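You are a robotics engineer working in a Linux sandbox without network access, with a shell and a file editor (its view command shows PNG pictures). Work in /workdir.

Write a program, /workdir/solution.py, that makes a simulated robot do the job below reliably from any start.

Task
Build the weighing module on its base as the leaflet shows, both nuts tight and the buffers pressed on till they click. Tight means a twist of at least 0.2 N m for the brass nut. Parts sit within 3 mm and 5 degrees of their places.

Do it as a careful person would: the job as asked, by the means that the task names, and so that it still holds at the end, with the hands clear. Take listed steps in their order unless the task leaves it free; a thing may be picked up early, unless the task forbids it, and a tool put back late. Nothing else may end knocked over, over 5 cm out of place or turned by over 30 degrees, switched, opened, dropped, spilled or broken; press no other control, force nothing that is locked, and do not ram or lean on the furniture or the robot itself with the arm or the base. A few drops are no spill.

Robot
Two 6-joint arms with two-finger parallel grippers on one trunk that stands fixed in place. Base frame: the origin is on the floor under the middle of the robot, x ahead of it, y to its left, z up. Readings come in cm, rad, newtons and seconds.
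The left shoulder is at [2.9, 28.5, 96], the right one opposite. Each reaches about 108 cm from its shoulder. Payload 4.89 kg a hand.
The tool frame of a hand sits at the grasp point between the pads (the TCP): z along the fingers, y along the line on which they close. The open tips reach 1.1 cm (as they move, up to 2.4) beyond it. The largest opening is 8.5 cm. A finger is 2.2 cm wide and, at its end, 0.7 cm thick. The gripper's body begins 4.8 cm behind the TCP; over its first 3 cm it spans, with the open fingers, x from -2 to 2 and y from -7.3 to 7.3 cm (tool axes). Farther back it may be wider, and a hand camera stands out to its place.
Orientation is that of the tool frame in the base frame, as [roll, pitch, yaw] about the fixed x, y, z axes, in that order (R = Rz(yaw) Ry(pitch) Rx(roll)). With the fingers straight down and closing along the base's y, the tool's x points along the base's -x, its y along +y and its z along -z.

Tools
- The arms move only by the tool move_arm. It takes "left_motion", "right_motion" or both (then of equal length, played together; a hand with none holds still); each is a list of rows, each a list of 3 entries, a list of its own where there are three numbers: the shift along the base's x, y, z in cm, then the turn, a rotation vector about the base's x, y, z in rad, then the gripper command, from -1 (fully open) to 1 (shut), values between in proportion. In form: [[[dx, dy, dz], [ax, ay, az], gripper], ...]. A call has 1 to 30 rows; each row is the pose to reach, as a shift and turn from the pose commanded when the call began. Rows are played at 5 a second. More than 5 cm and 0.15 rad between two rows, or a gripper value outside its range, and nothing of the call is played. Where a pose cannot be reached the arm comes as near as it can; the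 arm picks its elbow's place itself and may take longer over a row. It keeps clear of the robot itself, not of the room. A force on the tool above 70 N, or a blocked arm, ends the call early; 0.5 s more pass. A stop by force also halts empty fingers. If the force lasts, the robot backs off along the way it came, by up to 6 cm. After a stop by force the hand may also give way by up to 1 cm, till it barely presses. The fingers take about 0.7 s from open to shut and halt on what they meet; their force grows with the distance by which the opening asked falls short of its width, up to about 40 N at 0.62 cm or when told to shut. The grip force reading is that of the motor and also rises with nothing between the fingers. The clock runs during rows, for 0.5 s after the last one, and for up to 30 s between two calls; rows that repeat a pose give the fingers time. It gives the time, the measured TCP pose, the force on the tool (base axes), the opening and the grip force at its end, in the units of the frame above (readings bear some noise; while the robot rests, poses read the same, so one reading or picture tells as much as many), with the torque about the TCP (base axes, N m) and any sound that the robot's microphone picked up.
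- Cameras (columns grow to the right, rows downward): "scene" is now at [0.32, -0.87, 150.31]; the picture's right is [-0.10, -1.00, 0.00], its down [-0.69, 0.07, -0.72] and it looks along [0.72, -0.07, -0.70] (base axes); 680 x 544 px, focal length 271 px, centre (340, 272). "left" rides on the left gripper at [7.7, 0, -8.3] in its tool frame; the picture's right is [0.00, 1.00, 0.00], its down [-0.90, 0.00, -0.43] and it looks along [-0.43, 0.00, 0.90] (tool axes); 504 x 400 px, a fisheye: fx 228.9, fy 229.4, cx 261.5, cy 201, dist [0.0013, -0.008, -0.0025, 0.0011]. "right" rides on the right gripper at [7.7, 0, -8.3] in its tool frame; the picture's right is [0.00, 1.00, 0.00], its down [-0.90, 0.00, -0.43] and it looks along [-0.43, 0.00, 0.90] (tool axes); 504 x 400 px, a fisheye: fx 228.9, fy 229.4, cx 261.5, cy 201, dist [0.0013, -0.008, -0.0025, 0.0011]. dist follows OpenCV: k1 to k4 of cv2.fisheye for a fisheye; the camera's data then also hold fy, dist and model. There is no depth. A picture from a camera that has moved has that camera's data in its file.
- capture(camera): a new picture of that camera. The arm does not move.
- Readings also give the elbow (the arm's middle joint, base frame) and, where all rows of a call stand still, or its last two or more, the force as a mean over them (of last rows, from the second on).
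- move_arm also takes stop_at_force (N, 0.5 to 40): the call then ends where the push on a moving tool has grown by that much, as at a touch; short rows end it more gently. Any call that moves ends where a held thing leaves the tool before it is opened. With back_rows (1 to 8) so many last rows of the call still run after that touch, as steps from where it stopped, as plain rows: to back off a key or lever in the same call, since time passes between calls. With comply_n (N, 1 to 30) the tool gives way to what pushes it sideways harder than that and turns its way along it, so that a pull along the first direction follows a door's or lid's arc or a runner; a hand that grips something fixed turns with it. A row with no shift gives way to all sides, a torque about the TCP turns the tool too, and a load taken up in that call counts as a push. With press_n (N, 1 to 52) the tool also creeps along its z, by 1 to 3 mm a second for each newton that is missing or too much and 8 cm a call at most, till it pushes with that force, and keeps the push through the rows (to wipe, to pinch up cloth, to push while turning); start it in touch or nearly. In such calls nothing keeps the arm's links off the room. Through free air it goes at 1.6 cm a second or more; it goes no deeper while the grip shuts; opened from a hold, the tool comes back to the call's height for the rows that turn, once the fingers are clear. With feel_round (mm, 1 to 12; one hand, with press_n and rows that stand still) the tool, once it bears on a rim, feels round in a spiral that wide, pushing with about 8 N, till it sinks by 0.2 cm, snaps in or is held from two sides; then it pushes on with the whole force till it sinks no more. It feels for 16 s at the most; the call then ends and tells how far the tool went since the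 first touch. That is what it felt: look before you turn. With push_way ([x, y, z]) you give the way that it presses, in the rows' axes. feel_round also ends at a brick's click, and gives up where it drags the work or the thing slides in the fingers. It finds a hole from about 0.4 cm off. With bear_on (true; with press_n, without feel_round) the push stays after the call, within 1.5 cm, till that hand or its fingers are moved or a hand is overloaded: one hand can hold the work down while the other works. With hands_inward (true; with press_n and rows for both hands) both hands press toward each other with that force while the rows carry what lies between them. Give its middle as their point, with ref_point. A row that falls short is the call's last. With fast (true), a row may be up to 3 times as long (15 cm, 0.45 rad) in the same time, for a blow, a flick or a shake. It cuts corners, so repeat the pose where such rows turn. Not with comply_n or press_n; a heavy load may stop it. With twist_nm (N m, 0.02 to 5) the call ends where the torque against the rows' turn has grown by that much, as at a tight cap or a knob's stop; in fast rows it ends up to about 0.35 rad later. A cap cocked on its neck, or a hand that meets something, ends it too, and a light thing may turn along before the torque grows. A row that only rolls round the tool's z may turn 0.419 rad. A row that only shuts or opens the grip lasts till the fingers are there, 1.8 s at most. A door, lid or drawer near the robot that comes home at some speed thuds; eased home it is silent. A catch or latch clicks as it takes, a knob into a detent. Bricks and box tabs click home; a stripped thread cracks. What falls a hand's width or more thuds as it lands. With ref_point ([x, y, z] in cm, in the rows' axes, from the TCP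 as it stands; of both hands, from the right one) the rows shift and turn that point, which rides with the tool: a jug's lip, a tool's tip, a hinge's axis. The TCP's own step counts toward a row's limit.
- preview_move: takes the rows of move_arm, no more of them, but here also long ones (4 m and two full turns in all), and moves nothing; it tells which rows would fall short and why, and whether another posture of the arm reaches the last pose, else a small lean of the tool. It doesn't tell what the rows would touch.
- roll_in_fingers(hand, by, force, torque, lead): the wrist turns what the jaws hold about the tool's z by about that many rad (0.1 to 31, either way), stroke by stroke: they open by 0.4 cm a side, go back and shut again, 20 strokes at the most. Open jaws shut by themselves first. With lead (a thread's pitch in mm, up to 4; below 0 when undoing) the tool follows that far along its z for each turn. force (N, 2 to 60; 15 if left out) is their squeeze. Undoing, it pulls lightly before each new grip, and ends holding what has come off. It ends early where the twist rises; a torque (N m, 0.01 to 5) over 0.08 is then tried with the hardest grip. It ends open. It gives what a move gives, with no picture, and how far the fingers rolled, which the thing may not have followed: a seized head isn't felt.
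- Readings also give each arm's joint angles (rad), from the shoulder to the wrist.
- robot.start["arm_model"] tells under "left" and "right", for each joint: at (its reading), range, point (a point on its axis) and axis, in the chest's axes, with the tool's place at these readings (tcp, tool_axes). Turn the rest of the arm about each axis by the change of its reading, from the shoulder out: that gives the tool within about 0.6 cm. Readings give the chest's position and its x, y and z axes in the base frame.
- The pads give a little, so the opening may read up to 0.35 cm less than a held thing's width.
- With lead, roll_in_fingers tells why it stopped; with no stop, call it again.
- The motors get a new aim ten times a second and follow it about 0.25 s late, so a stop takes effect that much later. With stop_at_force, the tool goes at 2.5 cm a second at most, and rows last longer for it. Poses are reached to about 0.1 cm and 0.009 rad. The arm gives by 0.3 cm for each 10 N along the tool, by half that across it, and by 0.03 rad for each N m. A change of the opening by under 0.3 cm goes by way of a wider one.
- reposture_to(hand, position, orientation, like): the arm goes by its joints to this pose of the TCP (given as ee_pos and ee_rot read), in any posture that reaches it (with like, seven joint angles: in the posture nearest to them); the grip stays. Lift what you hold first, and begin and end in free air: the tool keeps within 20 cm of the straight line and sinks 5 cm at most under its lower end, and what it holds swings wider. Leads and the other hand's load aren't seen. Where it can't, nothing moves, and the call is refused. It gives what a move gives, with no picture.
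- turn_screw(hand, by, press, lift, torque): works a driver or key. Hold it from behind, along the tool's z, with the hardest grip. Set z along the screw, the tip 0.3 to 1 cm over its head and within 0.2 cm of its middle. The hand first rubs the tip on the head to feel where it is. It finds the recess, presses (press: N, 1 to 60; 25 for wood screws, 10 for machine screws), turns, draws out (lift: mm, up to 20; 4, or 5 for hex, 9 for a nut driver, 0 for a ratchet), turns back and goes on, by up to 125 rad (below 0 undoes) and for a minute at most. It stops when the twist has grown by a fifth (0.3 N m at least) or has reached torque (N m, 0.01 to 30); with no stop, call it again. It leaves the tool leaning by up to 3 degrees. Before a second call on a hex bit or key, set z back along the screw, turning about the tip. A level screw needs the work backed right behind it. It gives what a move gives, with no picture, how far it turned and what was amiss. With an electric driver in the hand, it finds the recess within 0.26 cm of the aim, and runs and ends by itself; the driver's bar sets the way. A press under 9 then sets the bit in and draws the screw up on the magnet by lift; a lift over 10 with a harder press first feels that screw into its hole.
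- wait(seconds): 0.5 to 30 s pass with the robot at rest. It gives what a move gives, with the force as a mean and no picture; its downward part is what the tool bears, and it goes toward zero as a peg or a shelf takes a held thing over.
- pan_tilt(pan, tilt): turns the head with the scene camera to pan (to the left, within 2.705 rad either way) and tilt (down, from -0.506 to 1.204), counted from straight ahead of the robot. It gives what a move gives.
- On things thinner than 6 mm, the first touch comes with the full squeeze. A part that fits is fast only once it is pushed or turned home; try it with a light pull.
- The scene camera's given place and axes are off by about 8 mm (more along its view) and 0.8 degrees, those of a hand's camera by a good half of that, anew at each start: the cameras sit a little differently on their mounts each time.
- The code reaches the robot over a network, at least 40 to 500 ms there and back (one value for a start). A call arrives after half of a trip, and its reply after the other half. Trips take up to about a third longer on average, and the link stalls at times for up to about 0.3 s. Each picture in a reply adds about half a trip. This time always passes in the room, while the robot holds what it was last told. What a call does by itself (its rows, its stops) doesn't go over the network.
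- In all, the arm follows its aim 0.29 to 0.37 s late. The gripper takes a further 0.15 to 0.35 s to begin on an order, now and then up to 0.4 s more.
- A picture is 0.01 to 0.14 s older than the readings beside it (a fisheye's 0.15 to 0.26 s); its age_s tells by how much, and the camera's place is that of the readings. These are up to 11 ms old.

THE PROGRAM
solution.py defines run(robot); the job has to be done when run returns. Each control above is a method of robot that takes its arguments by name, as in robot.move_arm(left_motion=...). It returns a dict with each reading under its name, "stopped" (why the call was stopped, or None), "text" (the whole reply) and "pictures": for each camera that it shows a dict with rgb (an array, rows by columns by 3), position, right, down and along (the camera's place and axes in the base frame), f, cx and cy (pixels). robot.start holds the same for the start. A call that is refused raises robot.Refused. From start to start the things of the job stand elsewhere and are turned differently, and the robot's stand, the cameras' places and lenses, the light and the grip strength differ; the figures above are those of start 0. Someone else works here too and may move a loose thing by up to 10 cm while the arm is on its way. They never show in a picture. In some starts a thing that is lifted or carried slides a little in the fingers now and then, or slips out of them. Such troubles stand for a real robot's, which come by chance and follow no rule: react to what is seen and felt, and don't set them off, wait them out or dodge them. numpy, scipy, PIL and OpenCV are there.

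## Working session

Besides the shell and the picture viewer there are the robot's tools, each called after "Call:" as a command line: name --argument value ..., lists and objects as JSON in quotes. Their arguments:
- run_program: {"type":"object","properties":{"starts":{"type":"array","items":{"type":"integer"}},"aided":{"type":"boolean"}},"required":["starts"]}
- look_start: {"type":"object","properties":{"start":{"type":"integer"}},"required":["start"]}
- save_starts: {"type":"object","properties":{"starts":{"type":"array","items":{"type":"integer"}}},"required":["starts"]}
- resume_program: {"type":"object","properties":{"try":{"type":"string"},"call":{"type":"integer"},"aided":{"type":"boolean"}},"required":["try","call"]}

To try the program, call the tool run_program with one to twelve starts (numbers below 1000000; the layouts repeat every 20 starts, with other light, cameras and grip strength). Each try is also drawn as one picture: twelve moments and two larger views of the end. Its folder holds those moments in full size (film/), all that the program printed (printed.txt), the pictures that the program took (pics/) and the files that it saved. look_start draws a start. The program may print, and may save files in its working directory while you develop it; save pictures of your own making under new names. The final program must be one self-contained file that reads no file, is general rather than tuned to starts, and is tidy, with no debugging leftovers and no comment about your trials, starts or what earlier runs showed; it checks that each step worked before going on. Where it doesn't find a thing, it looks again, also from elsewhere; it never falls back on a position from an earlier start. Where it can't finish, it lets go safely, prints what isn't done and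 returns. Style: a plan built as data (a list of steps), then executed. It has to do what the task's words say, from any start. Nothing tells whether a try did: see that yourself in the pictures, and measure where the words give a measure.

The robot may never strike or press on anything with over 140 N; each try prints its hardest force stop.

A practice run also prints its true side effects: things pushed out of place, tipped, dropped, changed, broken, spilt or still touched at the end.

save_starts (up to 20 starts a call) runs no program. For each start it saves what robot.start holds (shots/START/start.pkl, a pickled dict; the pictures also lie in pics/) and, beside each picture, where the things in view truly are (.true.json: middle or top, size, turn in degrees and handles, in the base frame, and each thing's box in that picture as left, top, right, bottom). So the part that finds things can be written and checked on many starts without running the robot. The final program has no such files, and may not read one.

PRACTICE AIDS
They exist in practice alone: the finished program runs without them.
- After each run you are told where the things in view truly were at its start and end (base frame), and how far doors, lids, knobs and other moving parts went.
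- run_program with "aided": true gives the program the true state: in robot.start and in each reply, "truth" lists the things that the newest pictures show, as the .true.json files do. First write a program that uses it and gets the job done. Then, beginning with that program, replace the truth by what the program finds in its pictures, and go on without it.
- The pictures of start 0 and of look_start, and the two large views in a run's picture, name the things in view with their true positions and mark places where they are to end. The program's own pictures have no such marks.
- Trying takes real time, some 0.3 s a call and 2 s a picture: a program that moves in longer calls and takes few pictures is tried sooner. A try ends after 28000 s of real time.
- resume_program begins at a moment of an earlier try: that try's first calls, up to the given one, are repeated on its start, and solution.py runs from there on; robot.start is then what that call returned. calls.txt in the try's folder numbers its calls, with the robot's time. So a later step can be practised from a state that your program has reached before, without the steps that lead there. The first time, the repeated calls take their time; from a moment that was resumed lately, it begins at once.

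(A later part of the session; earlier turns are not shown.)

```bash
cd /workdir/dev && wc -l p*.py && cat p6_plan.py
```

```text
   209 p1_geom.py
   185 p2_parts.py
   362 p3_vision.py
   144 p4_arm.py
   140 p5_bench.py
   120 p5_locate.py
   299 p6_plan.py
   568 p7_job.py
     9 p8_run.py
  2036 total
# ----------------------------------------------------------------------------
# The plan, in the leaflet's order
# ----------------------------------------------------------------------------


@dataclass(frozen=True)
class Step:
    name: str
    kind: Kind
    onto: str       # the part whose pins take this one
    place: tuple    # in that part's frame
    pins: float     # how far the pins stand above the place
    fixing: str     # "slip", "screw", "click" or "lay"


PLAN = [
    Step("lower spacer", SPACER, "base", (-6.1, 0, 1.4), 4.1, "slip"),
    Step("load cell", CELL, "base", (-2.0, 0, 2.4), 3.1, "slip"),
    Step("lower nut", NUT, "base", (-7.2, 0, 4.6), 0.9, "screw"),
    Step("upper spacer", SPACER, "load cell", (4.1, 0, 2.2), 2.9, "slip"),
    Step("carrier", CARRIER, "load cell", (5.2, 0, 3.2), 1.9, "slip"),
    Step("upper nut", NUT, "load cell", (5.2, 0, 4.2), 0.9, "screw"),
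    *[Step(f"buffer {k + 1}", BUFFER, "carrier", (x, y, 1.0), 0.9, "click") for k, (x, y) in enumerate(CORNERS)],
    Step("pan", PAN, "carrier", (0, 0, 3.1), 1.0, "lay"),
]
LAST_STEP = {step.kind: step for step in PLAN}
NEEDED = collections.Counter(step.kind for step in PLAN)


class Trouble(Exception):
    """A try went wrong; the step may be tried again."""


class DeadEnd(Trouble):
    """Trying again would do harm, or no good."""


# ----------------------------------------------------------------------------
# Choosing grasps, places and ways
# ----------------------------------------------------------------------------

LEANS = [0] + [side * lean for lean in (0.05, 0.1, 0.2, 0.3, 0.42, 0.55, 0.7) for side in (1, -1)]
APPROACH = 5.0    # how far back along the fingers the hand waits and looks before a grasp
HOVER = 0.8       # how far above its pins a part waits while the hand looks at it
STEEP_LEANS = (0, 0.3, -0.3, 0.55, -0.55, 0.7, -0.7, -0.87, -1.02)
SWINGS = np.array([frame(turn=(roll, -lean, 0)) @ FINGERS_DOWN for lean in np.linspace(-1.05, 0.7, 36) for roll in np.linspace(-0.85, 0.85, 35)
                   if math.hypot(lean / (0.72 if lean > 0 else 1.06), roll / 0.86) < 1])    # in which the hand can set a part down


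@dataclass(eq=False)
class Grasp:
    part: Part
    held: np.ndarray    # the part's pose in the tool frame
    width: float
    opening: float
    cost: float
    for_fitting: bool = False

    @property
    def tool(self):
        return self.part.pose @ inverse(self.held)


def backed_off(tool, length):
    return tool @ frame((0, 0, -length))


def ways_to_hold(part):
    """Every grip of a standing part, with the camera on either side and the fingers at every lean."""
    for grip in part.kind.grips:
        for yaw in (grip.yaw, grip.yaw + math.pi):
            for lean in LEANS:
                sine = math.sin(lean)
                tips = flat(grip.x, grip.y, grip.z, yaw) @ tool_pose((1.1 * sine, 0, 1.1 * abs(sine)), 0, lean)
                held = inverse(backed_off(tips, tip_reach(grip.width)))
                yield Grasp(part, held, grip.width, grip.width, grip.cost + 4 * abs(lean), grip.for_fitting)


def release_for(held, width):
    """Over the origin: the tool pose in which a part, so held, is let go as nearly standing as may be."""
    kind = held.kind
    ups = SWINGS[:, 2, :3] @ held.pose[:3, :3]
    pose = SWINGS[np.argmin(np.arccos(np.clip(ups[:, 2], -1, 1)) + 0.3 * np.abs(ups) @ (kind.high - kind.middle))] @ held.pose
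    pose = np.eye(4) if tilt_of(pose) < 0.06 else flat(0, 0, 0, -yaw_of(pose)) @ pose
    tool = pose @ inverse(held.pose)
    lowest = min(apply(pose, kind.surface)[:, 2].min(), apply(tool, HAND_BODY)[:, 2].min() - 0.85,
                 *(apply(tool, finger_points(round(width + play, 1)))[:, 2].min() - 0.05 for play in (0, 0.8)))
    return shifted(tool, *-apply(pose, kind.middle)[:2], -lowest)


def ways_to_free(part):
    """Pinches of a part that lies anyhow. Those cost the least that are deep and let the hand stand the part up."""
    kind = part.kind
    pinches = [((grip.x, grip.y, kind.waist), (-math.sin(grip.yaw), math.cos(grip.yaw), 0), grip.width, grip.cost) for grip in kind.grips]
    pinches += [((x, y, thickness / 2), (0, 0, 1), thickness, 0.5) for x, y, thickness in kind.flat_grips]
    for (point, axis, width, cost), side, lean in itertools.product(pinches, (1, -1), STEEP_LEANS):
        x, y, z = side * part.pose[:3, :3] @ axis
        if abs(z) > 0.65:
            continue
        pads = flat(*apply(part.pose, point), math.atan2(-x, y)) @ frame(turn=(math.asin(z), 0, 0)) @ tool_pose((0, 0, 0), 0, lean)
        for aside, depth in itertools.product((0, 0.5, -0.5, 0.9, -0.9), (0.8, 0.5, 0.25, 0)):
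            held = Part(kind, inverse(pads @ frame((aside, 0, depth - tip_reach(width)))) @ part.pose)
            let_go = release_for(held, width) @ held.pose
            fall = apply(let_go, kind.surface)[:, 2].min() + (apply(let_go, kind.middle) - kind.middle)[2]
            awkward = cost + 1.5 * abs(z) + 0.8 * abs(lean) + abs(aside) + 1.2 * (0.8 - depth)
            yield Grasp(part, held.pose, width, width, 2 + awkward + 4 * tilt_of(let_go) + 1.2 * fall)


def shuts_freely(bench, arm, grasp):
    """Whether the fingers meet nothing but the faces that they are to grip."""
    kind = grasp.part.kind
    for opening, back in itertools.product((grasp.width + 0.4, grasp.opening), (0, 1.5, 3)):
        held = shifted(grasp.held, dz=back)
        if (finger_shape(opening).contains(apply(held, kind.surface), 0.1).any()
                or kind.shape.contains(apply(inverse(held), finger_points(round(opening, 1))), 0.1).any()):
            return False
    return bench.room(arm, grasp.tool, grasp.width, [grasp.part], margins=(0.08,)) > 0


def has_room(bench, arm, grasp):
    """Whether the open fingers can come down round the part; sets the opening and adds to the cost."""
    for play, cost in ((1.8, 0.0), (1.1, 0.4)):
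        room = 1.0
        for back in (0, 2.5, APPROACH):
            room = room and min(room, bench.room(arm, backed_off(grasp.tool, back), grasp.width + play, [grasp.part]))
        if room:
            grasp.opening, grasp.cost = grasp.width + play, grasp.cost + cost + 1 - room
            if not grasp.part.fallen or shuts_freely(bench, arm, grasp):
                return True
    return False


def best_grasp(bench, arm, part, suits=lambda grasp: True):
    """The cheapest grasp that the arm reaches, that has room and that suits; None if there is none."""
    grasps = [grasp for grasp in (ways_to_free if part.fallen else ways_to_hold)(part)
              if arm.reaches(grasp.tool) and arm.reaches(shifted(backed_off(grasp.tool, APPROACH), dz=1))]
    for grasp in grasps:
        grasp.cost += 0.15 * abs(arm.roll(grasp.tool)) + 0.7 * bench.tries_like(grasp.tool)
    best = None
    for grasp in sorted(grasps, key=lambda grasp: grasp.cost):
        if best and grasp.cost > best.cost:
            break
        if has_room(bench, arm, grasp) and (not best or grasp.cost < best.cost) and suits(grasp):
            best = grasp
    return best


def drags(bench, arm, part, margin):
    """Ways to draw a part into the open under the tips of the shut fingers: each one's worth, first tool pose and shift."""
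    others, body = [other for other in bench.module + bench.loose if other is not part], apply(part.pose, part.kind.surface)
    cloud, fingers = np.vstack([apply(other.pose, other.kind.surface) for other in others]), finger_shape(0)
    walls, top = cloud[cloud[:, 2] > body[:, 2].min() + 0.5, :2], np.r_[part.centre[:2], body[:, 2].max()]

    def worth(shift):
        spot = top + shift
        cramped = 0.15 * max(3 - arm.slack(tool_pose(spot)), 0) + 0.3 * max(10 - bench.look_up(bench.to_tall, spot)[0], 0)
        return min(np.linalg.norm(walls - spot[:2], axis=1).min(), part.kind.radius + 3.8) - cramped - 0.08 * norm(shift)

    def slides(shift):
        return bench.look_up(bench.to_edge, top + shift)[0] > 6 and not any(
            other.kind.shape.contains(apply(inverse(other.pose), body + shift + (0, 0, 0.3)), -0.15).any() for other in others)

    def passes(tool):
        points = apply(inverse(tool), cloud)
        return (not fingers.contains(points, margin).any() and not HAND.contains(points, 2 * margin).any()
                and arm.reaches(tool) and bench.is_free(apply(tool, HAND_BODY), 0.6, others + [part]))

    ways = ring(12) @ others[0].pose[:3, :3].T
    lanes = [list(itertools.takewhile(slides, np.arange(0.7, 8, 0.7)[:, None] * way)) for way in ways]
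    lanes = [lane for lane in lanes if lane and max(map(worth, lane)) > worth(0) + 0.3]
    for (x, y, _), lean, aside in itertools.product(ways, STEEP_LEANS, [np.zeros(3), *(0.7 * part.kind.high[1] * ways[::2])]):
        first = tool_pose(top + aside, math.atan2(y, x), lean) @ frame((-1.1 * np.sign(lean), 0, -tip_reach(0)))
        if not all(passes(backed_off(first, back)) for back in np.arange(-0.3, APPROACH)) or not bench.room(arm, backed_off(first, APPROACH), 0):
            continue
        for lane in lanes:
            shift = max(itertools.takewhile(lambda shift: passes(shifted(first, *shift)), lane), key=worth, default=0)
            if worth(shift) > worth(0) + 0.3:
                awkward = aside @ shift / norm(shift) + 0.6 * norm(aside) + 0.4 * abs(lean) + 0.05 * abs(arm.roll(first))
                yield worth(shift) - awkward - bench.tries_like(first), first, shift


def place_of(bench, step):
    return bench.built[step.onto].pose @ frame(step.place)


def foreseen(bench, step):
    """The bench as it will be when the step's turn has come."""
    later, turn = copy.copy(bench), PLAN.index(step)
    later.built = dict(bench.built)
    later.loose = [part for part in bench.loose if PLAN.index(LAST_STEP[part.kind]) >= turn]
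    for earlier in PLAN[:turn]:
        later.built.setdefault(earlier.name, Part(earlier.kind, place_of(later, earlier)))
    return later


def seat_for(bench, arm, step, held, width, spare=0.0):
    """The pose in which a part, so held, is best set on its place; None if the hand cannot do that."""
    lean = math.acos(np.clip(-held[2, 2], -1, 1))
    if lean > {"slip": 0.4, "lay": 0.45, "click": 0.25, "screw": 0.07}[step.fixing]:
        return None
    seats = [place_of(bench, step) @ flat(0, 0, 0, yaw) for yaw in np.arange(0, 2 * math.pi - 0.01, step.kind.period or math.pi / 10)]
    roll = 2.2 if step.fixing == "screw" else 0.0
    for seat in sorted(seats, key=lambda seat: abs(arm.roll(seat @ inverse(held)) - roll)):
        tool = seat @ inverse(held)
        if (arm.reaches(tool, 0.5 + spare) and arm.reaches(shifted(tool, dz=step.pins + HOVER), 0.3 + spare)
                and bench.room(arm, tool, width + 1.0, margins=(0.03,))):
            return seat
    return None


def direct_grasp(bench, arm, part, step):
    """A grasp with which the part can go straight to its place; if may be, with reach to spare for its swinging between the pads."""
    def with_spare(spare):
        return best_grasp(bench, arm, part, lambda grasp: grasp.for_fitting
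                          and seat_for(bench, arm, step, grasp.held, grasp.width, spare) is not None)

    grasp = with_spare(0.0)
    return grasp and step.fixing == "slip" and with_spare(1.0) or grasp


def free_spot(bench, arm, fitter, step):
    """A pose on the bench at which `arm` can stand the part that it holds, so that `fitter` can take it on."""
    kind, later, release = arm.held.kind, foreseen(bench, step), release_for(arm.held, arm.width)
    here, goal = apply(arm.aim @ arm.held.pose, kind.middle), place_of(later, step)[:3, 3]
    spots = grid_points(*WORK_AREA, bench.z, 2.5).reshape(-1, 3)
    spots = [spot for spot in spots[bench.look_up(bench.to_edge, spots) > kind.high[1] + 4]
             if fitter.slack(tool_pose(spot + (0, 0, APPROACH + 3))) > 1.5]
    spots.sort(key=lambda spot: distance(spot, here) + 0.5 * distance(spot, goal) - 2 * min(bench.look_up(bench.to_edge, spot)[0], 12))
    yaws = sorted(np.arange(0, 2 * math.pi - 0.01, math.pi / 8), key=lambda yaw: abs(arm.roll(flat(*goal, yaw) @ release)))
    extent = np.vstack([kind.surface, apply(release @ arm.held.pose, kind.surface)])

    def has_space(place, margin):
        points, tool = apply(place, extent), place @ release
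        return (arm.reaches(tool) and arm.reaches(shifted(backed_off(tool, APPROACH), dz=1))
                and bench.look_up(bench.to_edge, points).min() > 2.5 and bench.look_up(bench.to_clutter, points).min() > 3.5
                and bench.is_free(points, margin)
                and all(bench.room(arm, backed_off(tool, back), arm.width + 0.8, margins=(0.8,)) for back in (0, 2.5, APPROACH)))

    for margin in (2.5, 1.2) if tilt_of(release @ arm.held.pose) < 0.06 else (5.0, 2.5):
        places = (flat(*spot, yaw) for spot in spots if bench.is_free(spot[None], min(kind.high[1], 1.5) + margin) for yaw in yaws)
        for place in itertools.islice((place for place in places if has_space(place, margin)), 60):
            if direct_grasp(later, fitter, Part(kind, place), step):
                return place
    raise Trouble(f"no free spot for the {kind.name}")


def is_clear(bench, arm, tool, margin):
    """Whether the hand, and what it holds, can be at that pose."""
    if not arm.reaches(tool, 0.1) or not bench.room(arm, tool, arm.opening, margins=(margin,)):
        return False
    if arm.held is None:
        return True
    points = apply(tool @ arm.held.pose, arm.held.kind.surface)
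    return points[:, 2].min() > bench.z + margin and bench.is_free(points, margin)


def way_to(bench, arm, goal):
    """Poses that lead the hand up, across and down to the goal. A part is carried low, just above the loose ones."""
    start = arm.aim
    line = [start] + arm.path(start, goal, step=1.5)
    floors = np.full(len(line), max(start[2, 3], goal[2, 3]))
    if arm.held:
        tallest = max([part.kind.high[2] for part in bench.loose], default=0) + 0.6
        floors = np.array([pose[2, 3] + bench.z + tallest - apply(pose @ arm.held.pose, arm.held.kind.surface)[:, 2].min() for pose in line])
        floors[[0, -1]] = np.maximum(floors[[0, -1]], (start[2, 3], goal[2, 3]))

    def at(pose, height):
        return arm.within_reach(shifted(pose, dz=height - pose[2, 3]), 0.2)

    def least_height(pose, floor, margin):
        for height in floor + np.r_[0:8, 8:20:2]:
            raised = at(pose, height)
            near_end = min(norm(raised[:3, 3] - end[:3, 3]) for end in (start, goal)) < 2 * margin + 1
            if is_clear(bench, arm, raised, 0.3 if near_end else margin):
                return height
        return math.inf

    slopes = np.array([[0.65 * max(distance(a[:2, 3], b[:2, 3]) - 3.2, 0) for a in line] for b in line])
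    for margin in (1.5, 0.6):
        heights = (np.array([least_height(pose, floor, margin) for pose, floor in zip(line, floors)]) - slopes).max(1)
        if np.isfinite(heights).all():
            way = [at(pose, height) for pose, height in zip(line, heights)]
            return way[:-1:2] + [way[-1], goal]
    return None


def viewpoint(arm, target, away, yaw=0.0, lean=0.0):
    """A tool pose from which the hand's camera sees the target, clear of the fingers."""
    pose = tool_pose((0, 0, 0), yaw, lean)
    eye, sight = (pose @ arm.camera.mount)[:3, 3], pose[:3, :3] @ (-0.25, 0, 0.968)
    return arm.within_reach(shifted(pose, *(np.array(target) - away * sight - eye)))


def viewpoint_over(bench, arm, tool):
    """Back along the fingers from a tool pose, as far as the hand needs with its present opening."""
    poses = [arm.within_reach(backed_off(tool, APPROACH + more), 0.2) for more in (0, 2, 4, 7)]
    return next((pose for pose in poses if is_clear(bench, arm, pose, 0.6)), poses[-1])
```

```bash
cd /workdir/dev && cat p7_job.py
```

```text
# ----------------------------------------------------------------------------
# The job
# ----------------------------------------------------------------------------

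TIGHT = 0.3          # N m with which the nuts are done up
TIGHT_ENOUGH = 0.22  # where the pads cannot give that much
PITCH = 1.0          # mm
LEAST_ROLL = 15      # rad; a nut that is tight sooner has jammed on its way down
SEATED = 0.3         # a part that stops higher above its place than this is not home
TRIES = 8            # for each step
PLACE_TOLERANCE = 0.3
ANGLE_TOLERANCE = math.radians(4)
STUDY_ANGLES = ((-1.4, 0.3), (0, 0.45), (1.4, 0.3), (2.7, 0.1))


class Job:
    def __init__(self, robot):
        self.robot, self.bench = robot, Bench()
        self.left, self.right = Arm(robot, "left"), Arm(robot, "right")
        self.base_astray = False

    # -- moving and looking

    def travel(self, arm, goal):
        way = way_to(self.bench, arm, goal)
        if way is None:
            raise Trouble("no clear way for the hand")
        if not arm.move(*way, step=3.0 if arm.held else Arm.ROW_SHIFT):
            raise Trouble(f"the hand was stopped on its way: {arm.reply['stopped'] or 'it fell short'}")

    def park(self, arm):
        """Take the hand back to its own side, high above the bench's front."""
        goal = tool_pose((Arm.REST_AHEAD, arm.side * Arm.REST_ASIDE, self.bench.z + 26))
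        if norm(arm.aim[:3, 3] - goal[:3, 3]) > 1:
            self.travel(arm, goal)

    def take_turn(self, arm):
        self.park(self.left if arm is self.right else self.right)

    def look(self, arm):
        picture = self.robot.capture(camera=arm.name)["pictures"][arm.name]
        arm.camera.note_mount(picture, arm.pose)
        return View(picture, arm.camera, arm.opening, self.bench.points())

    def look_from(self, arm, pose):
        self.travel(arm, pose)
        return self.look(arm)

    # -- getting to know the bench

    def survey(self):
        """Pictures of the whole work area from above, each with the region that it shows well."""
        x0, x1, y0, y1 = WORK_AREA
        shots = []
        for arm, stops in ((self.left, (0.68, 0.86)), (self.right, (0.56, 0.38, 0.2))):
            self.take_turn(arm)
            for share in stops:
                y = y0 + share * (y1 - y0)
                view = self.look_from(arm, viewpoint(arm, ((x0 + x1) / 2 - 4, y, self.bench.z), 34))
                shots.append((view, (x0, x1, max(y - 24, y0), min(y + 24, y1))))
        return shots

    def find_base(self, shots):
        """Its brass stop tells which way round the base stands; once built on, it is taken to have kept that way."""
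        known, found = self.bench.built.get("base"), []
        for view, region in shots:
            for pose in candidates(view, BASE, self.bench.z, region, ()):
                pose = fit_standing([view], BASE, pose)
                score, share = agreement(view, BASE, pose)
                ways = [pose, pose @ flat(0, 0, 0, math.pi)]
                stop = grid_points(2.4, 4, -0.8, 0.8, 2, 0.2)
                signs = [way[:3, 0] @ known.pose[:3, 0] if known else sample(view.tint("brass"), view.pixels(apply(way, stop))).mean()
                         for way in ways]
                if score > 0.4 and share > 0.5 and max(signs) > 0.1:
                    found.append(Part(BASE, ways[int(np.argmax(signs))], score * share))
        if not found:
            raise Trouble("the base is not to be seen")
        best = max(found, key=lambda part: part.score)
        self.bench.built.setdefault("base", best)
        self.bench.move_module(best.pose)

    def track_base(self, views, doubt, fitted=()):
        """See whether the base, which stands loose, is still where it was; follow it where it has gone by more than `doubt`."""
        bench, base = self.bench, self.bench.built["base"]
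        others = bench.module[1:] + bench.loose + list(fitted)
        poses = [fit_standing(views, BASE, base.pose, others, stages, 0.3) for stages in (FINE, COARSE)]
        near, far = [(*max(agreement(view, BASE, pose, others) for view in views), pose) for pose in poses]
        score, share, pose = far if far[0] > near[0] + 0.08 else near
        if share > 0.4 and score < 0.35:
            self.base_astray = True
            raise Trouble("the base is not where it was")
        if share > 0.4 and score > 0.6:
            ends = [(-8, 0, 0), (8, 0, 0)]
            moved = np.linalg.norm(apply(pose, ends) - apply(base.pose, ends), axis=1).max()
            bench.move_module(blend(base.pose, pose, 1.0 if moved > doubt else 0.3 if moved < 0.2 else 0.0))

    def feel_height(self):
        """Touch the base's plate with the shut fingers, to learn how high it and the bench are."""
        arm, base = self.right, self.bench.built["base"]
        spot = min((apply(base.pose, (0, y, PLATE)) for y in (-4, 4)), key=lambda spot: distance(spot, arm.shoulder))
        touch = backed_off(tool_pose(spot), tip_reach(0))
        self.travel(arm, shifted(touch, dz=6))
        arm.work_fingers(0)
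        arm.move(shifted(touch, dz=2))
        touched = not arm.play(arm.path(arm.aim, shifted(touch, dz=-1.5), step=0.12), stop_at_force=3)
        error = arm.pose[2, 3] - touch[2, 3]
        arm.move(shifted(touch, dz=6))
        arm.work_fingers(FULL_OPENING)
        if not touched:
            raise Trouble("the base's plate was not felt")
        base.pose = shifted(base.pose, dz=error)
        self.bench.z = base.pose[2, 3]

    def circle_base(self, arm, angles):
        middle = apply(self.bench.built["base"].pose, (0, 0, PLATE))
        self.take_turn(arm)
        return [self.look_from(arm, viewpoint(arm, middle, 21, yaw, lean)) for yaw, lean in angles]

    def calibrate(self, views, slack):
        """Find where a hand's camera truly sits from its pictures of the base, whose place may be off by `slack`."""
        base, camera = self.bench.built["base"], views[0].camera
        first, correction = base.pose, camera.correction

        def arrange(x):
            camera.correction = correction @ frame(x[:3], x[3:6])
            return shifted(first, *x[6:9]) @ flat(0, 0, 0, x[9])

        spread = np.r_[0.5, 0.5, 0.5, 0.015, 0.015, 0.015, slack, 0.05 * slack[0]] + 1e-5
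        base.pose = fit(views, BASE, arrange, spread, WIDE[1:] + COARSE + FINE[2:], self.bench.loose)
        self.bench.z = base.pose[2, 3]
        if np.median([agreement(view, BASE, base.pose, self.bench.loose)[0] for view in views]) < 0.6:
            camera.correction, base.pose = correction, first
            raise Trouble("the pictures of the base do not agree")

    def take_stock(self, shots):
        self.bench.loose = []
        for view, region in shots:
            self.bench.add_sightings(view, region)
        self.bench.map_out([view for view, _ in shots])

    def prepare(self):
        shots = self.survey()
        self.find_base(shots)
        self.take_stock(shots)
        views = self.circle_base(self.right, ((-2.2, 0), (-1.4, 0), (-0.7, 0.35), (0, 0), (0.7, 0.35), (1.6, 0), (2.4, -0.2)))
        self.calibrate(views, (1, 1, 1))
        self.feel_height()
        self.calibrate(views, (1, 1, 0))
        self.calibrate(self.circle_base(self.left, ((-1.6, 0.2), (-0.6, 0.3), (0.5, 0.2))), (0, 0, 0))
        self.take_stock(shots)

    # -- fetching a part

    def study(self, kind, spot):
        """Look at a spot from all sides for a part that may lie anyhow. Tells whether it is found."""
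        bench, away = self.bench, 30 if kind is PAN else 25
        for _ in range(2):
            target = (*spot[:2], bench.z + 1.5)
            arm = max((self.right, self.left), key=lambda arm: min(arm.slack(tool_pose(target)), 3))
            heading = arm.posture(tool_pose(target))[1]
            self.take_turn(arm)
            poses = [viewpoint(arm, target, away, heading + yaw, lean) for yaw, lean in STUDY_ANGLES]
            self.travel(arm, viewpoint(arm, target, away, heading))
            arm.work_fingers(FULL_OPENING)
            views = [self.look(arm)] + [self.look_from(arm, pose) for pose in poses if is_clear(bench, arm, pose, 1.0)]
            self.track_base(views, 1.0)
            part = locate(bench, views, kind, region_about(spot, 18))
            if part is None or part.score < 0.3:
                return False
            if part.score > 0.6 and distance(part.centre, spot) < 8:
                break
            spot = part.centre
        among_other_things = bench.look_up(bench.to_clutter, part.centre)[0] < 2.5
        if part.score < (0.72 if among_other_things else 0.48):
            return False
        bench.loose.append(part)
        return True

    def search(self, kind):
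        """Look over the whole bench again; then closely wherever something like the part shows, and round the module."""
        bench, shots = self.bench, self.survey()
        known = [part for part in bench.loose if part.kind is kind]
        for view, region in shots:
            bench.add_sightings(view, region)
        hints = [part for part in bench.loose if part.kind is kind and not any(other.covers(part.centre) for other in known)]
        bench.loose = [part for part in bench.loose if part not in hints]
        views, base = [view for view, _ in shots], bench.built["base"]
        hints += filter(None, (locate(bench, views, kind, region) for _, region in shots))
        spots = [hint.centre for hint in sorted(hints, key=lambda hint: -hint.score) if hint.score > 0.25]
        spots += [apply(base.pose, (x, y, 0)) for x, y in ((0, 0), (0, 14), (22, 0), (-22, 0))]
        return any(self.study(kind, spot) for k, spot in enumerate(spots) if all(distance(spot, tried) > 6 for tried in spots[:k]))

    def find_strays(self):
        bench = self.bench
        while bench.astray:
            part = bench.astray[0]
            if not self.study(part.kind, part.centre) and bench.count(part.kind) < NEEDED[part.kind]:
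                self.search(part.kind)
            bench.astray.remove(part)

    def choose(self, step):
        """The arm and the grasp for the step's next move, and whether that takes the part straight to its place.

        A part that has fallen, or that the growing module would shut in, is moved first. None if no grasp has room.
        """
        bench, arms = self.bench, (self.right, self.left)

        def moves(parts):
            return [(arm, grasp, False) for part in parts for arm in arms if (grasp := best_grasp(bench, arm, part))]

        def gets_shut_in(part):
            last = LAST_STEP[part.kind]
            return part.score > 0.65 and last.name not in bench.built and not any(best_grasp(foreseen(bench, last), arm, part) for arm in arms)

        parts = [part for part in bench.loose if part.kind is step.kind]
        options = moves(bench.fallen) if bench.fallen else (
            moves(filter(gets_shut_in, bench.loose))
            or [(self.right, grasp, True) for part in parts if (grasp := direct_grasp(bench, self.right, part, step))]
            or moves(parts))
        return min(options, key=lambda option: option[1].cost - 2 * option[1].part.score, default=None)

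    def drag(self, part):
        """Draw a part that the fingers cannot get round into the open."""
        bench = self.bench
        for margin in (0.25, 0, -0.3):
            if options := [(arm, *drag) for arm in (self.right, self.left) for drag in drags(bench, arm, part, margin)]:
                break
        else:
            bench.lose(part)
            raise Trouble(f"the fingers have no room at the {part.kind.name}")
        arm, _, first, shift = max(options, key=lambda option: option[1])
        bench.in_vain.append(first)
        self.take_turn(arm)
        self.travel(arm, viewpoint_over(bench, arm, first))
        arm.work_fingers(0)
        arm.move(backed_off(first, APPROACH))
        if not arm.play(arm.path(arm.aim, backed_off(first, 0.8), step=0.4) + arm.path(backed_off(first, 0.8), backed_off(first, -0.8), step=0.12), stop_at_force=3):
            arm.press(4, arm.path(arm.aim, shifted(arm.aim, *shift), step=0.3), push_way=[0, 0, -1])
            part.pose = shifted(part.pose, *shift)
        arm.move(backed_off(arm.aim, APPROACH), step=0.5, stop_at_force=10)
        bench.lose(part)

    def sight(self, arm, part):
        """Look again at a loose part and at what is round it. Tells whether it is still about where it was."""
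        bench, view, before = self.bench, self.look(arm), part.centre
        bench.loose.remove(part)
        others = bench.module + bench.loose
        poses = [fit_standing([view], part.kind, part.pose, others, stages) for stages in (FINE, COARSE)]
        score, share, pose = max(((*rate(view, part.kind, pose, others), pose) for pose in poses), key=lambda rated: rated[0])
        if part.fallen and score > 0.4 and share > 0.25:
            part.pose = pose
            bench.loose.append(part)
            return distance(before, part.centre) < 1.5
        bench.add_sightings(view, region_about(before, 16))
        rivals = [other for other in bench.loose if other.kind is part.kind and part.covers(other.centre)]
        if part.fallen or score < max([0.55] + [rival.score - 0.03 for rival in rivals]) or share < 0.25:
            bench.loose = [other for other in bench.loose if other not in rivals or (other.score > 0.65 and not part.fallen)]
            if bench.count(part.kind) < NEEDED[part.kind]:
                bench.astray.append(part)
            return False
        part.pose = pose
        bench.loose = [other for other in bench.loose if not part.covers(other.centre)] + [part]
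        return distance(before, part.centre) < 1.5

    def close_in(self, arm, grasp):
        """Bring the open hand over the part and look. Tells whether the grasp still holds good."""
        self.take_turn(arm)
        self.travel(arm, viewpoint_over(self.bench, arm, grasp.tool))
        arm.work_fingers(grasp.opening)
        return self.sight(arm, grasp.part) and arm.reaches(grasp.tool, 0.2) and has_room(self.bench, arm, grasp)

    def pick(self, arm, grasp):
        """Come down round the part, see that it is there, take it and lift it. Tells whether that worked."""
        part, above = grasp.part, backed_off(grasp.tool, APPROACH)
        arm.work_fingers(grasp.opening)
        arm.move(above)
        if arm.move(backed_off(grasp.tool, 3.2), grasp.tool, step=0.4, stop_at_force=8) and self.sight(arm, part):
            off = inverse(arm.pose) @ grasp.tool
            if norm(off[:2, 3]) < 0.5 and norm(turn_between(np.eye(4), off)) < (0.12 if part.kind.period else 0.25):
                if norm(off[:2, 3]) > 0.15:
                    arm.move(grasp.tool, step=0.1, stop_at_force=8)
                    off = inverse(arm.pose) @ grasp.tool
                arm.work_fingers(0)
                if -0.45 < arm.opening - grasp.width < 0.15 and arm.opening > 0.03:
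                    self.bench.loose.remove(part)
                    arm.held, arm.width = Part(part.kind, shifted(grasp.held, off[0, 3], 0, off[2, 3])), grasp.width
                    self.lift(arm)
                    return True
                arm.work_fingers(max(grasp.opening, arm.opening + 1))
        self.bench.in_vain.append(grasp.tool)
        arm.move(above, step=1.5)
        if part in self.bench.loose:
            self.bench.lose(part)
        return False

    def lift(self, arm):
        """Raise the part that has just been gripped clear of all that is round it."""
        kind = arm.held.kind
        points = apply(arm.aim @ arm.held.pose, kind.surface)
        rise = next((dz for dz in range(2, 7) if self.bench.is_apart(points + (0, 0, dz), 1.5).all()), 7)
        if not arm.move(arm.within_reach(shifted(arm.aim, dz=rise), 0.2), step=0.5, stop_at_force=12):
            if arm.gripping:
                self.bench.astray.append(self.let_go(arm, APPROACH))
            raise Trouble(f"the {kind.name} did not come up with the hand")

    def measure_hold(self, arm):
        """Look at the part in the fingers and bring its pose there up to date."""
        view, held = self.look(arm), arm.held
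        pose, score = fit_held(view, held, arm.width)
        if not arm.gripping or score < 0.35:
            raise Trouble(f"the {held.kind.name} is not in the fingers as it should be")
        held.pose = inverse(view.tool) @ pose
        return view

    def let_go(self, arm, back, play=1.2):
        """Open the fingers a little and draw them away. Gives the part as it was let go."""
        part = Part(arm.held.kind, arm.pose @ arm.held.pose)
        arm.work_fingers(arm.width + play)
        arm.held = None
        arm.move(backed_off(arm.aim, 1.5), step=0.4)
        arm.move(arm.within_reach(backed_off(arm.aim, back - 1.5), 0.2), step=1.5)
        return part

    def put_down(self, arm, step):
        """Stand the held part on a free spot from which the right hand can fit it."""
        bench, kind, measured = self.bench, arm.held.kind, False
        place = free_spot(bench, arm, self.right, step if step.kind is kind else LAST_STEP[kind])
        self.travel(arm, arm.within_reach(shifted(place @ release_for(arm.held, arm.width), dz=2.5), 0.2))
        with contextlib.suppress(Trouble):
            self.measure_hold(arm)
            measured = True
        tool = place @ release_for(arm.held, arm.width)
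        arm.move(arm.within_reach(shifted(tool, dz=2.0), 0.2))
        near = shifted(tool, dz=0.5)
        arm.play(arm.path(arm.aim, near, step=0.4) + arm.path(near, shifted(tool, dz=-0.2), step=0.1), stop_at_force=4)
        if not arm.gripping:
            raise Trouble(f"the {kind.name} slipped out of the fingers")
        if measured and arm.pose[2, 3] > tool[2, 3] + 0.7:
            arm.move(arm.within_reach(shifted(tool, dz=4.0), 0.2), step=1.0)
            bench.avoid(place[:3, 3])
            raise Trouble(f"the {kind.name} met something where it was to be put down")
        tilted = tilt_of(tool @ arm.held.pose) > 0.06
        part = self.let_go(arm, APPROACH, 0.7 if tilted else 1.2)
        if tilted or not measured or part.pose[2, 3] > bench.z + 0.3:
            bench.astray.append(part)
        else:
            bench.loose.append(Part(kind, place))
            self.sight(arm, bench.loose[-1])

    def fetch(self, step):
        """Get a part for the step into the right hand, if need be by way of a better spot."""
        bench = self.bench
        for _ in range(12):
            self.find_strays()
            if not any(part.kind is step.kind for part in bench.loose) and not any(self.search(step.kind) for _ in range(2)):
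                raise DeadEnd(f"no {step.kind.name} is to be seen")
            arm, grasp, direct = self.choose(step) or (None, None, False)
            if grasp is None and bench.fallen:
                self.drag(bench.fallen[0])
            elif grasp is None:
                next(part for part in bench.loose if part.kind is step.kind).fallen = True
            elif self.close_in(arm, grasp) and self.pick(arm, grasp):
                if direct:
                    return
                self.put_down(arm, step)
        raise Trouble(f"the {step.kind.name} could not be fetched")

    # -- fitting a part

    def seat(self, step):
        arm = self.right
        seat = seat_for(self.bench, arm, step, arm.held.pose, arm.width)
        if seat is None:
            raise Trouble(f"the {step.kind.name} is held badly for its place")
        return seat

    def line_up(self, step):
        """Hold the part just above its pins; gives the tool pose at which it is home."""
        arm, taken = self.right, self.right.held.centre
        for move, height in ((self.travel, 2.0), (Arm.move, HOVER)):
            move(arm, arm.within_reach(shifted(self.seat(step), dz=step.pins + height) @ inverse(arm.held.pose), 0.1))
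            view = self.measure_hold(arm)
            if step.kind.period == 0 and norm(arm.held.centre - taken) > 0.5:
                raise Trouble(f"the {step.kind.name} has slid in the fingers")
            self.track_base([view], 0.5, [Part(step.kind, view.tool @ arm.held.pose)])
        home = self.seat(step) @ inverse(arm.held.pose)
        arm.move(shifted(home, dz=step.pins + HOVER - 0.3))
        return home

    def gap(self, home):
        """How far above its place the held part is."""
        arm = self.right
        if not arm.gripping:
            raise Trouble(f"the {arm.held.kind.name} slipped out of the fingers")
        return arm.pose[2, 3] - home[2, 3]

    def lower(self, step, home, force):
        """Down along the pins until the part bears on something."""
        arm, heights = self.right, [step.pins + 0.3, step.pins - 0.3, 0.3, -0.3]
        rows = arm.path(arm.aim, shifted(home, dz=heights[0]))
        for start, end, length in zip(heights, heights[1:], (0.1, 0.3, 0.1)):
            rows += arm.path(shifted(home, dz=start), shifted(home, dz=end), step=length)
        arm.play(rows, stop_at_force=force)

    def lift_off(self, step, home, why):
        arm = self.right
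        arm.move(shifted(arm.aim, dz=step.pins + HOVER - self.gap(home)), step=0.5)
        raise Trouble(f"the {step.kind.name} {why}")

    def ease_on(self, step, home, depth):
        """Slide the part down its pins to `depth` above home, feeling for the way where it catches."""
        self.lower(step, home, 6)
        for _ in range(3):
            if self.gap(home) >= depth:
                self.right.press(10, feel_round=3, push_way=[0, 0, -1])
        if self.gap(home) >= depth:
            self.lift_off(step, home, "did not go onto its pins")

    def slip(self, step, home):
        """Put a part with two holes on a stud and a dowel, and square it up within their play."""
        arm = self.right
        self.ease_on(step, home, SEATED)
        pins = frame(apply(arm.pose @ arm.held.pose, step.kind.holes))
        arm.move(about(pins, frame(turn=turn_between(arm.pose, home)), arm.pose), stop_at_force=6)
        arm.play(arm.path(arm.aim, shifted(arm.aim, dz=-0.5), step=0.1), stop_at_force=3)

    def lay(self, step, home):
        """Set the pan on the buffers, whose cones draw it into place."""
        for aside in (np.zeros(3), *(0.3 * ring(6))):
            self.lower(step, shifted(home, *aside), 4)
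            if self.gap(home) < 0.55:
                return
            self.right.move(shifted(self.right.aim, dz=0.5), step=0.3)
        self.lift_off(step, home, "did not go over the buffers' tips")

    def holds_fast(self):
        """Pull lightly at the part in the fingers."""
        arm = self.right
        start = arm.pose
        stuck = not arm.play(arm.path(start, shifted(start, dz=0.7), step=0.08), stop_at_force=6)
        return stuck and arm.gripping and arm.pose[2, 3] - start[2, 3] < 0.25

    def screw(self, step, home):
        arm = self.right
        self.ease_on(step, home, step.pins - 0.17)
        stud = frame(apply(arm.aim @ arm.held.pose, (0, 0, 0)))
        angles = np.arange(0.13, arm.roll(arm.aim) + Arm.WRIST_LIMIT - 0.3, 0.13)
        turns = list(itertools.takewhile(lambda pose: arm.slack(pose) > 0, (about(stud, flat(0, 0, 0, -angle), arm.aim) for angle in angles)))
        arm.press(5, turns, twist_nm=0.15)
        if not self.holds_fast():
            self.lift_off(step, home, "did not take its thread")
        self.centre_on_nut()
        rolled, twists = 0.0, []
        for _ in range(15):
            reply = arm.use("roll_in_fingers", by=31, lead=PITCH, torque=TIGHT)
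            rolled += reply["fingers rolled"]
            if rolled > LEAST_ROLL and (reply["stopped"] or reply["fingers rolled"] < 2 * reply["strokes"]):
                twists.append(self.twist_borne())
                if max(twists) >= TIGHT - 0.02 or sum(twist > TIGHT_ENOUGH for twist in twists) >= 3:
                    return
        self.let_go(arm, step.pins + 3)
        raise DeadEnd("the nut is on its thread, but does not come down tight")

    def centre_on_nut(self):
        """Take hold of the nut anew if it is off the hand's axis."""
        arm, grip = self.right, NUT.grips[0]
        off = apply(arm.held.pose, (0, 0, grip.z)) - (0, 0, tip_reach(grip.width))
        if abs(off[0]) > 0.12 or abs(off[2]) > 0.2:
            arm.work_fingers(arm.width + 1.0)
            arm.held.pose = shifted(arm.held.pose, -off[0], 0, -off[2])
            arm.move(arm.pose @ frame((off[0], 0, off[2])), step=0.1, stop_at_force=6)

    def twist_borne(self):
        """Twist the nut by small steps; gives the most that it bears before it turns or the pads slip."""
        arm = self.right
        arm.grip = 1 - 2 * arm.opening / FULL_OPENING
        arm.work_fingers(0)
        torques = []
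        while len(torques) < 12 and max(torques, default=0) < TIGHT - 0.02 and arm.roll(arm.aim) > -Arm.WRIST_LIMIT:
            arm.play([arm.aim @ flat(0, 0, 0, 0.03)] * 2)
            torques.append(arm.read("moment")[2])
        return max(torques, default=0)

    def click(self, step, home):
        """Press a buffer onto its pin till it is heard to snap home."""
        arm = self.right
        arm.sounds = ""
        self.lower(step, home, 6)
        for force, feeling in ((10, {"feel_round": 3}), (14, {}), (10, {"feel_round": 4}), (20, {})):
            if not self.snapped() and (feeling or self.gap(home) < step.pins - 0.2):
                arm.press(force, push_way=[0, 0, -1], **feeling)
        if not self.snapped():
            self.lift_off(step, home, "did not click")

    def snapped(self):
        sounds = self.right.sounds
        return max(sounds.rfind("snap"), sounds.rfind("click")) > sounds.rfind("pop")

    def inspect(self, step):
        """Look from two sides at a part that has been let go on its place, and see that it sits there."""
        arm, bench = self.right, self.bench
        heading, yaw = arm.posture(arm.aim)[1], arm.unwound(arm.aim)[6]
        aside = viewpoint(arm, bench.built[step.name].centre, 19, yaw + math.copysign(1.5, heading - yaw))
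        views = [self.look(arm), self.look_from(arm, aside)]
        self.track_base(views, 0.2)
        part = bench.built.pop(step.name)
        place, others = place_of(bench, step), bench.module + bench.loose
        part.pose = fit_free(views, part.kind, place, others)
        part.score = max(agreement(view, part.kind, part.pose, others)[0] for view in views)
        error = inverse(place) @ part.pose
        if part.score < 0.35:
            bench.astray.append(part)
            raise Trouble(f"the {step.kind.name} is not to be seen at its place")
        askew = max(abs(yaw_of(error)), tilt_of(error)) > ANGLE_TOLERANCE
        if step.fixing in ("slip", "lay") and (askew or norm(error[:2, 3]) > PLACE_TOLERANCE or error[2, 3] > SEATED + 0.1):
            bench.loose.append(Part(part.kind, part.pose, part.score, fallen=True))
            raise Trouble(f"the {step.kind.name} does not sit right")
        part.pose = place @ flat(error[0, 3], error[1, 3], 0, yaw_of(error))
        bench.built[step.name] = part
        return error

    # -- the steps, and what is done when one goes wrong

    def recover(self, step):
        """Empty the hands and find out again where things are."""
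        for arm in (self.right, self.left):
            if arm.gripping:
                self.put_down(arm, step)
            elif arm.held:
                self.bench.astray.append(Part(arm.held.kind, arm.aim @ arm.held.pose))
                arm.held = None
                arm.move(arm.within_reach(shifted(arm.aim, dz=6)), step=1.5)
                arm.work_fingers(FULL_OPENING)
        if self.base_astray:
            self.find_base(self.survey())
            self.base_astray = False

    def fit_part(self, step):
        self.recover(step)
        if step.name not in self.bench.built:
            self.fetch(step)
            getattr(self, step.fixing)(step, self.line_up(step))
            self.let_go(self.right, step.pins + 3)
            self.bench.built[step.name] = Part(step.kind, place_of(self.bench, step))
        self.inspect(step)

    def attempt(self, name, action, tries=TRIES):
        """Carry out an action, trying again where it goes wrong. Tells whether it is done."""
        for _ in range(tries):
            try:
                action()
                return True
            except (Trouble, self.robot.Refused) as trouble:
                print(f"{name}: {trouble}")
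                if isinstance(trouble, DeadEnd):
                    break
        return False

    def finish(self):
        """Leave both hands empty and clear of the bench."""
        for arm in (self.right, self.left):
            if arm.gripping:
                self.attempt("putting down", lambda: self.put_down(arm, LAST_STEP[arm.held.kind]), 2)
            if not self.attempt("drawing back", lambda: self.park(arm), 1):
                arm.move(arm.within_reach(shifted(arm.aim, dz=self.bench.z + 26 - arm.aim[2, 3])))
                self.attempt("drawing back", lambda: self.park(arm), 1)
```

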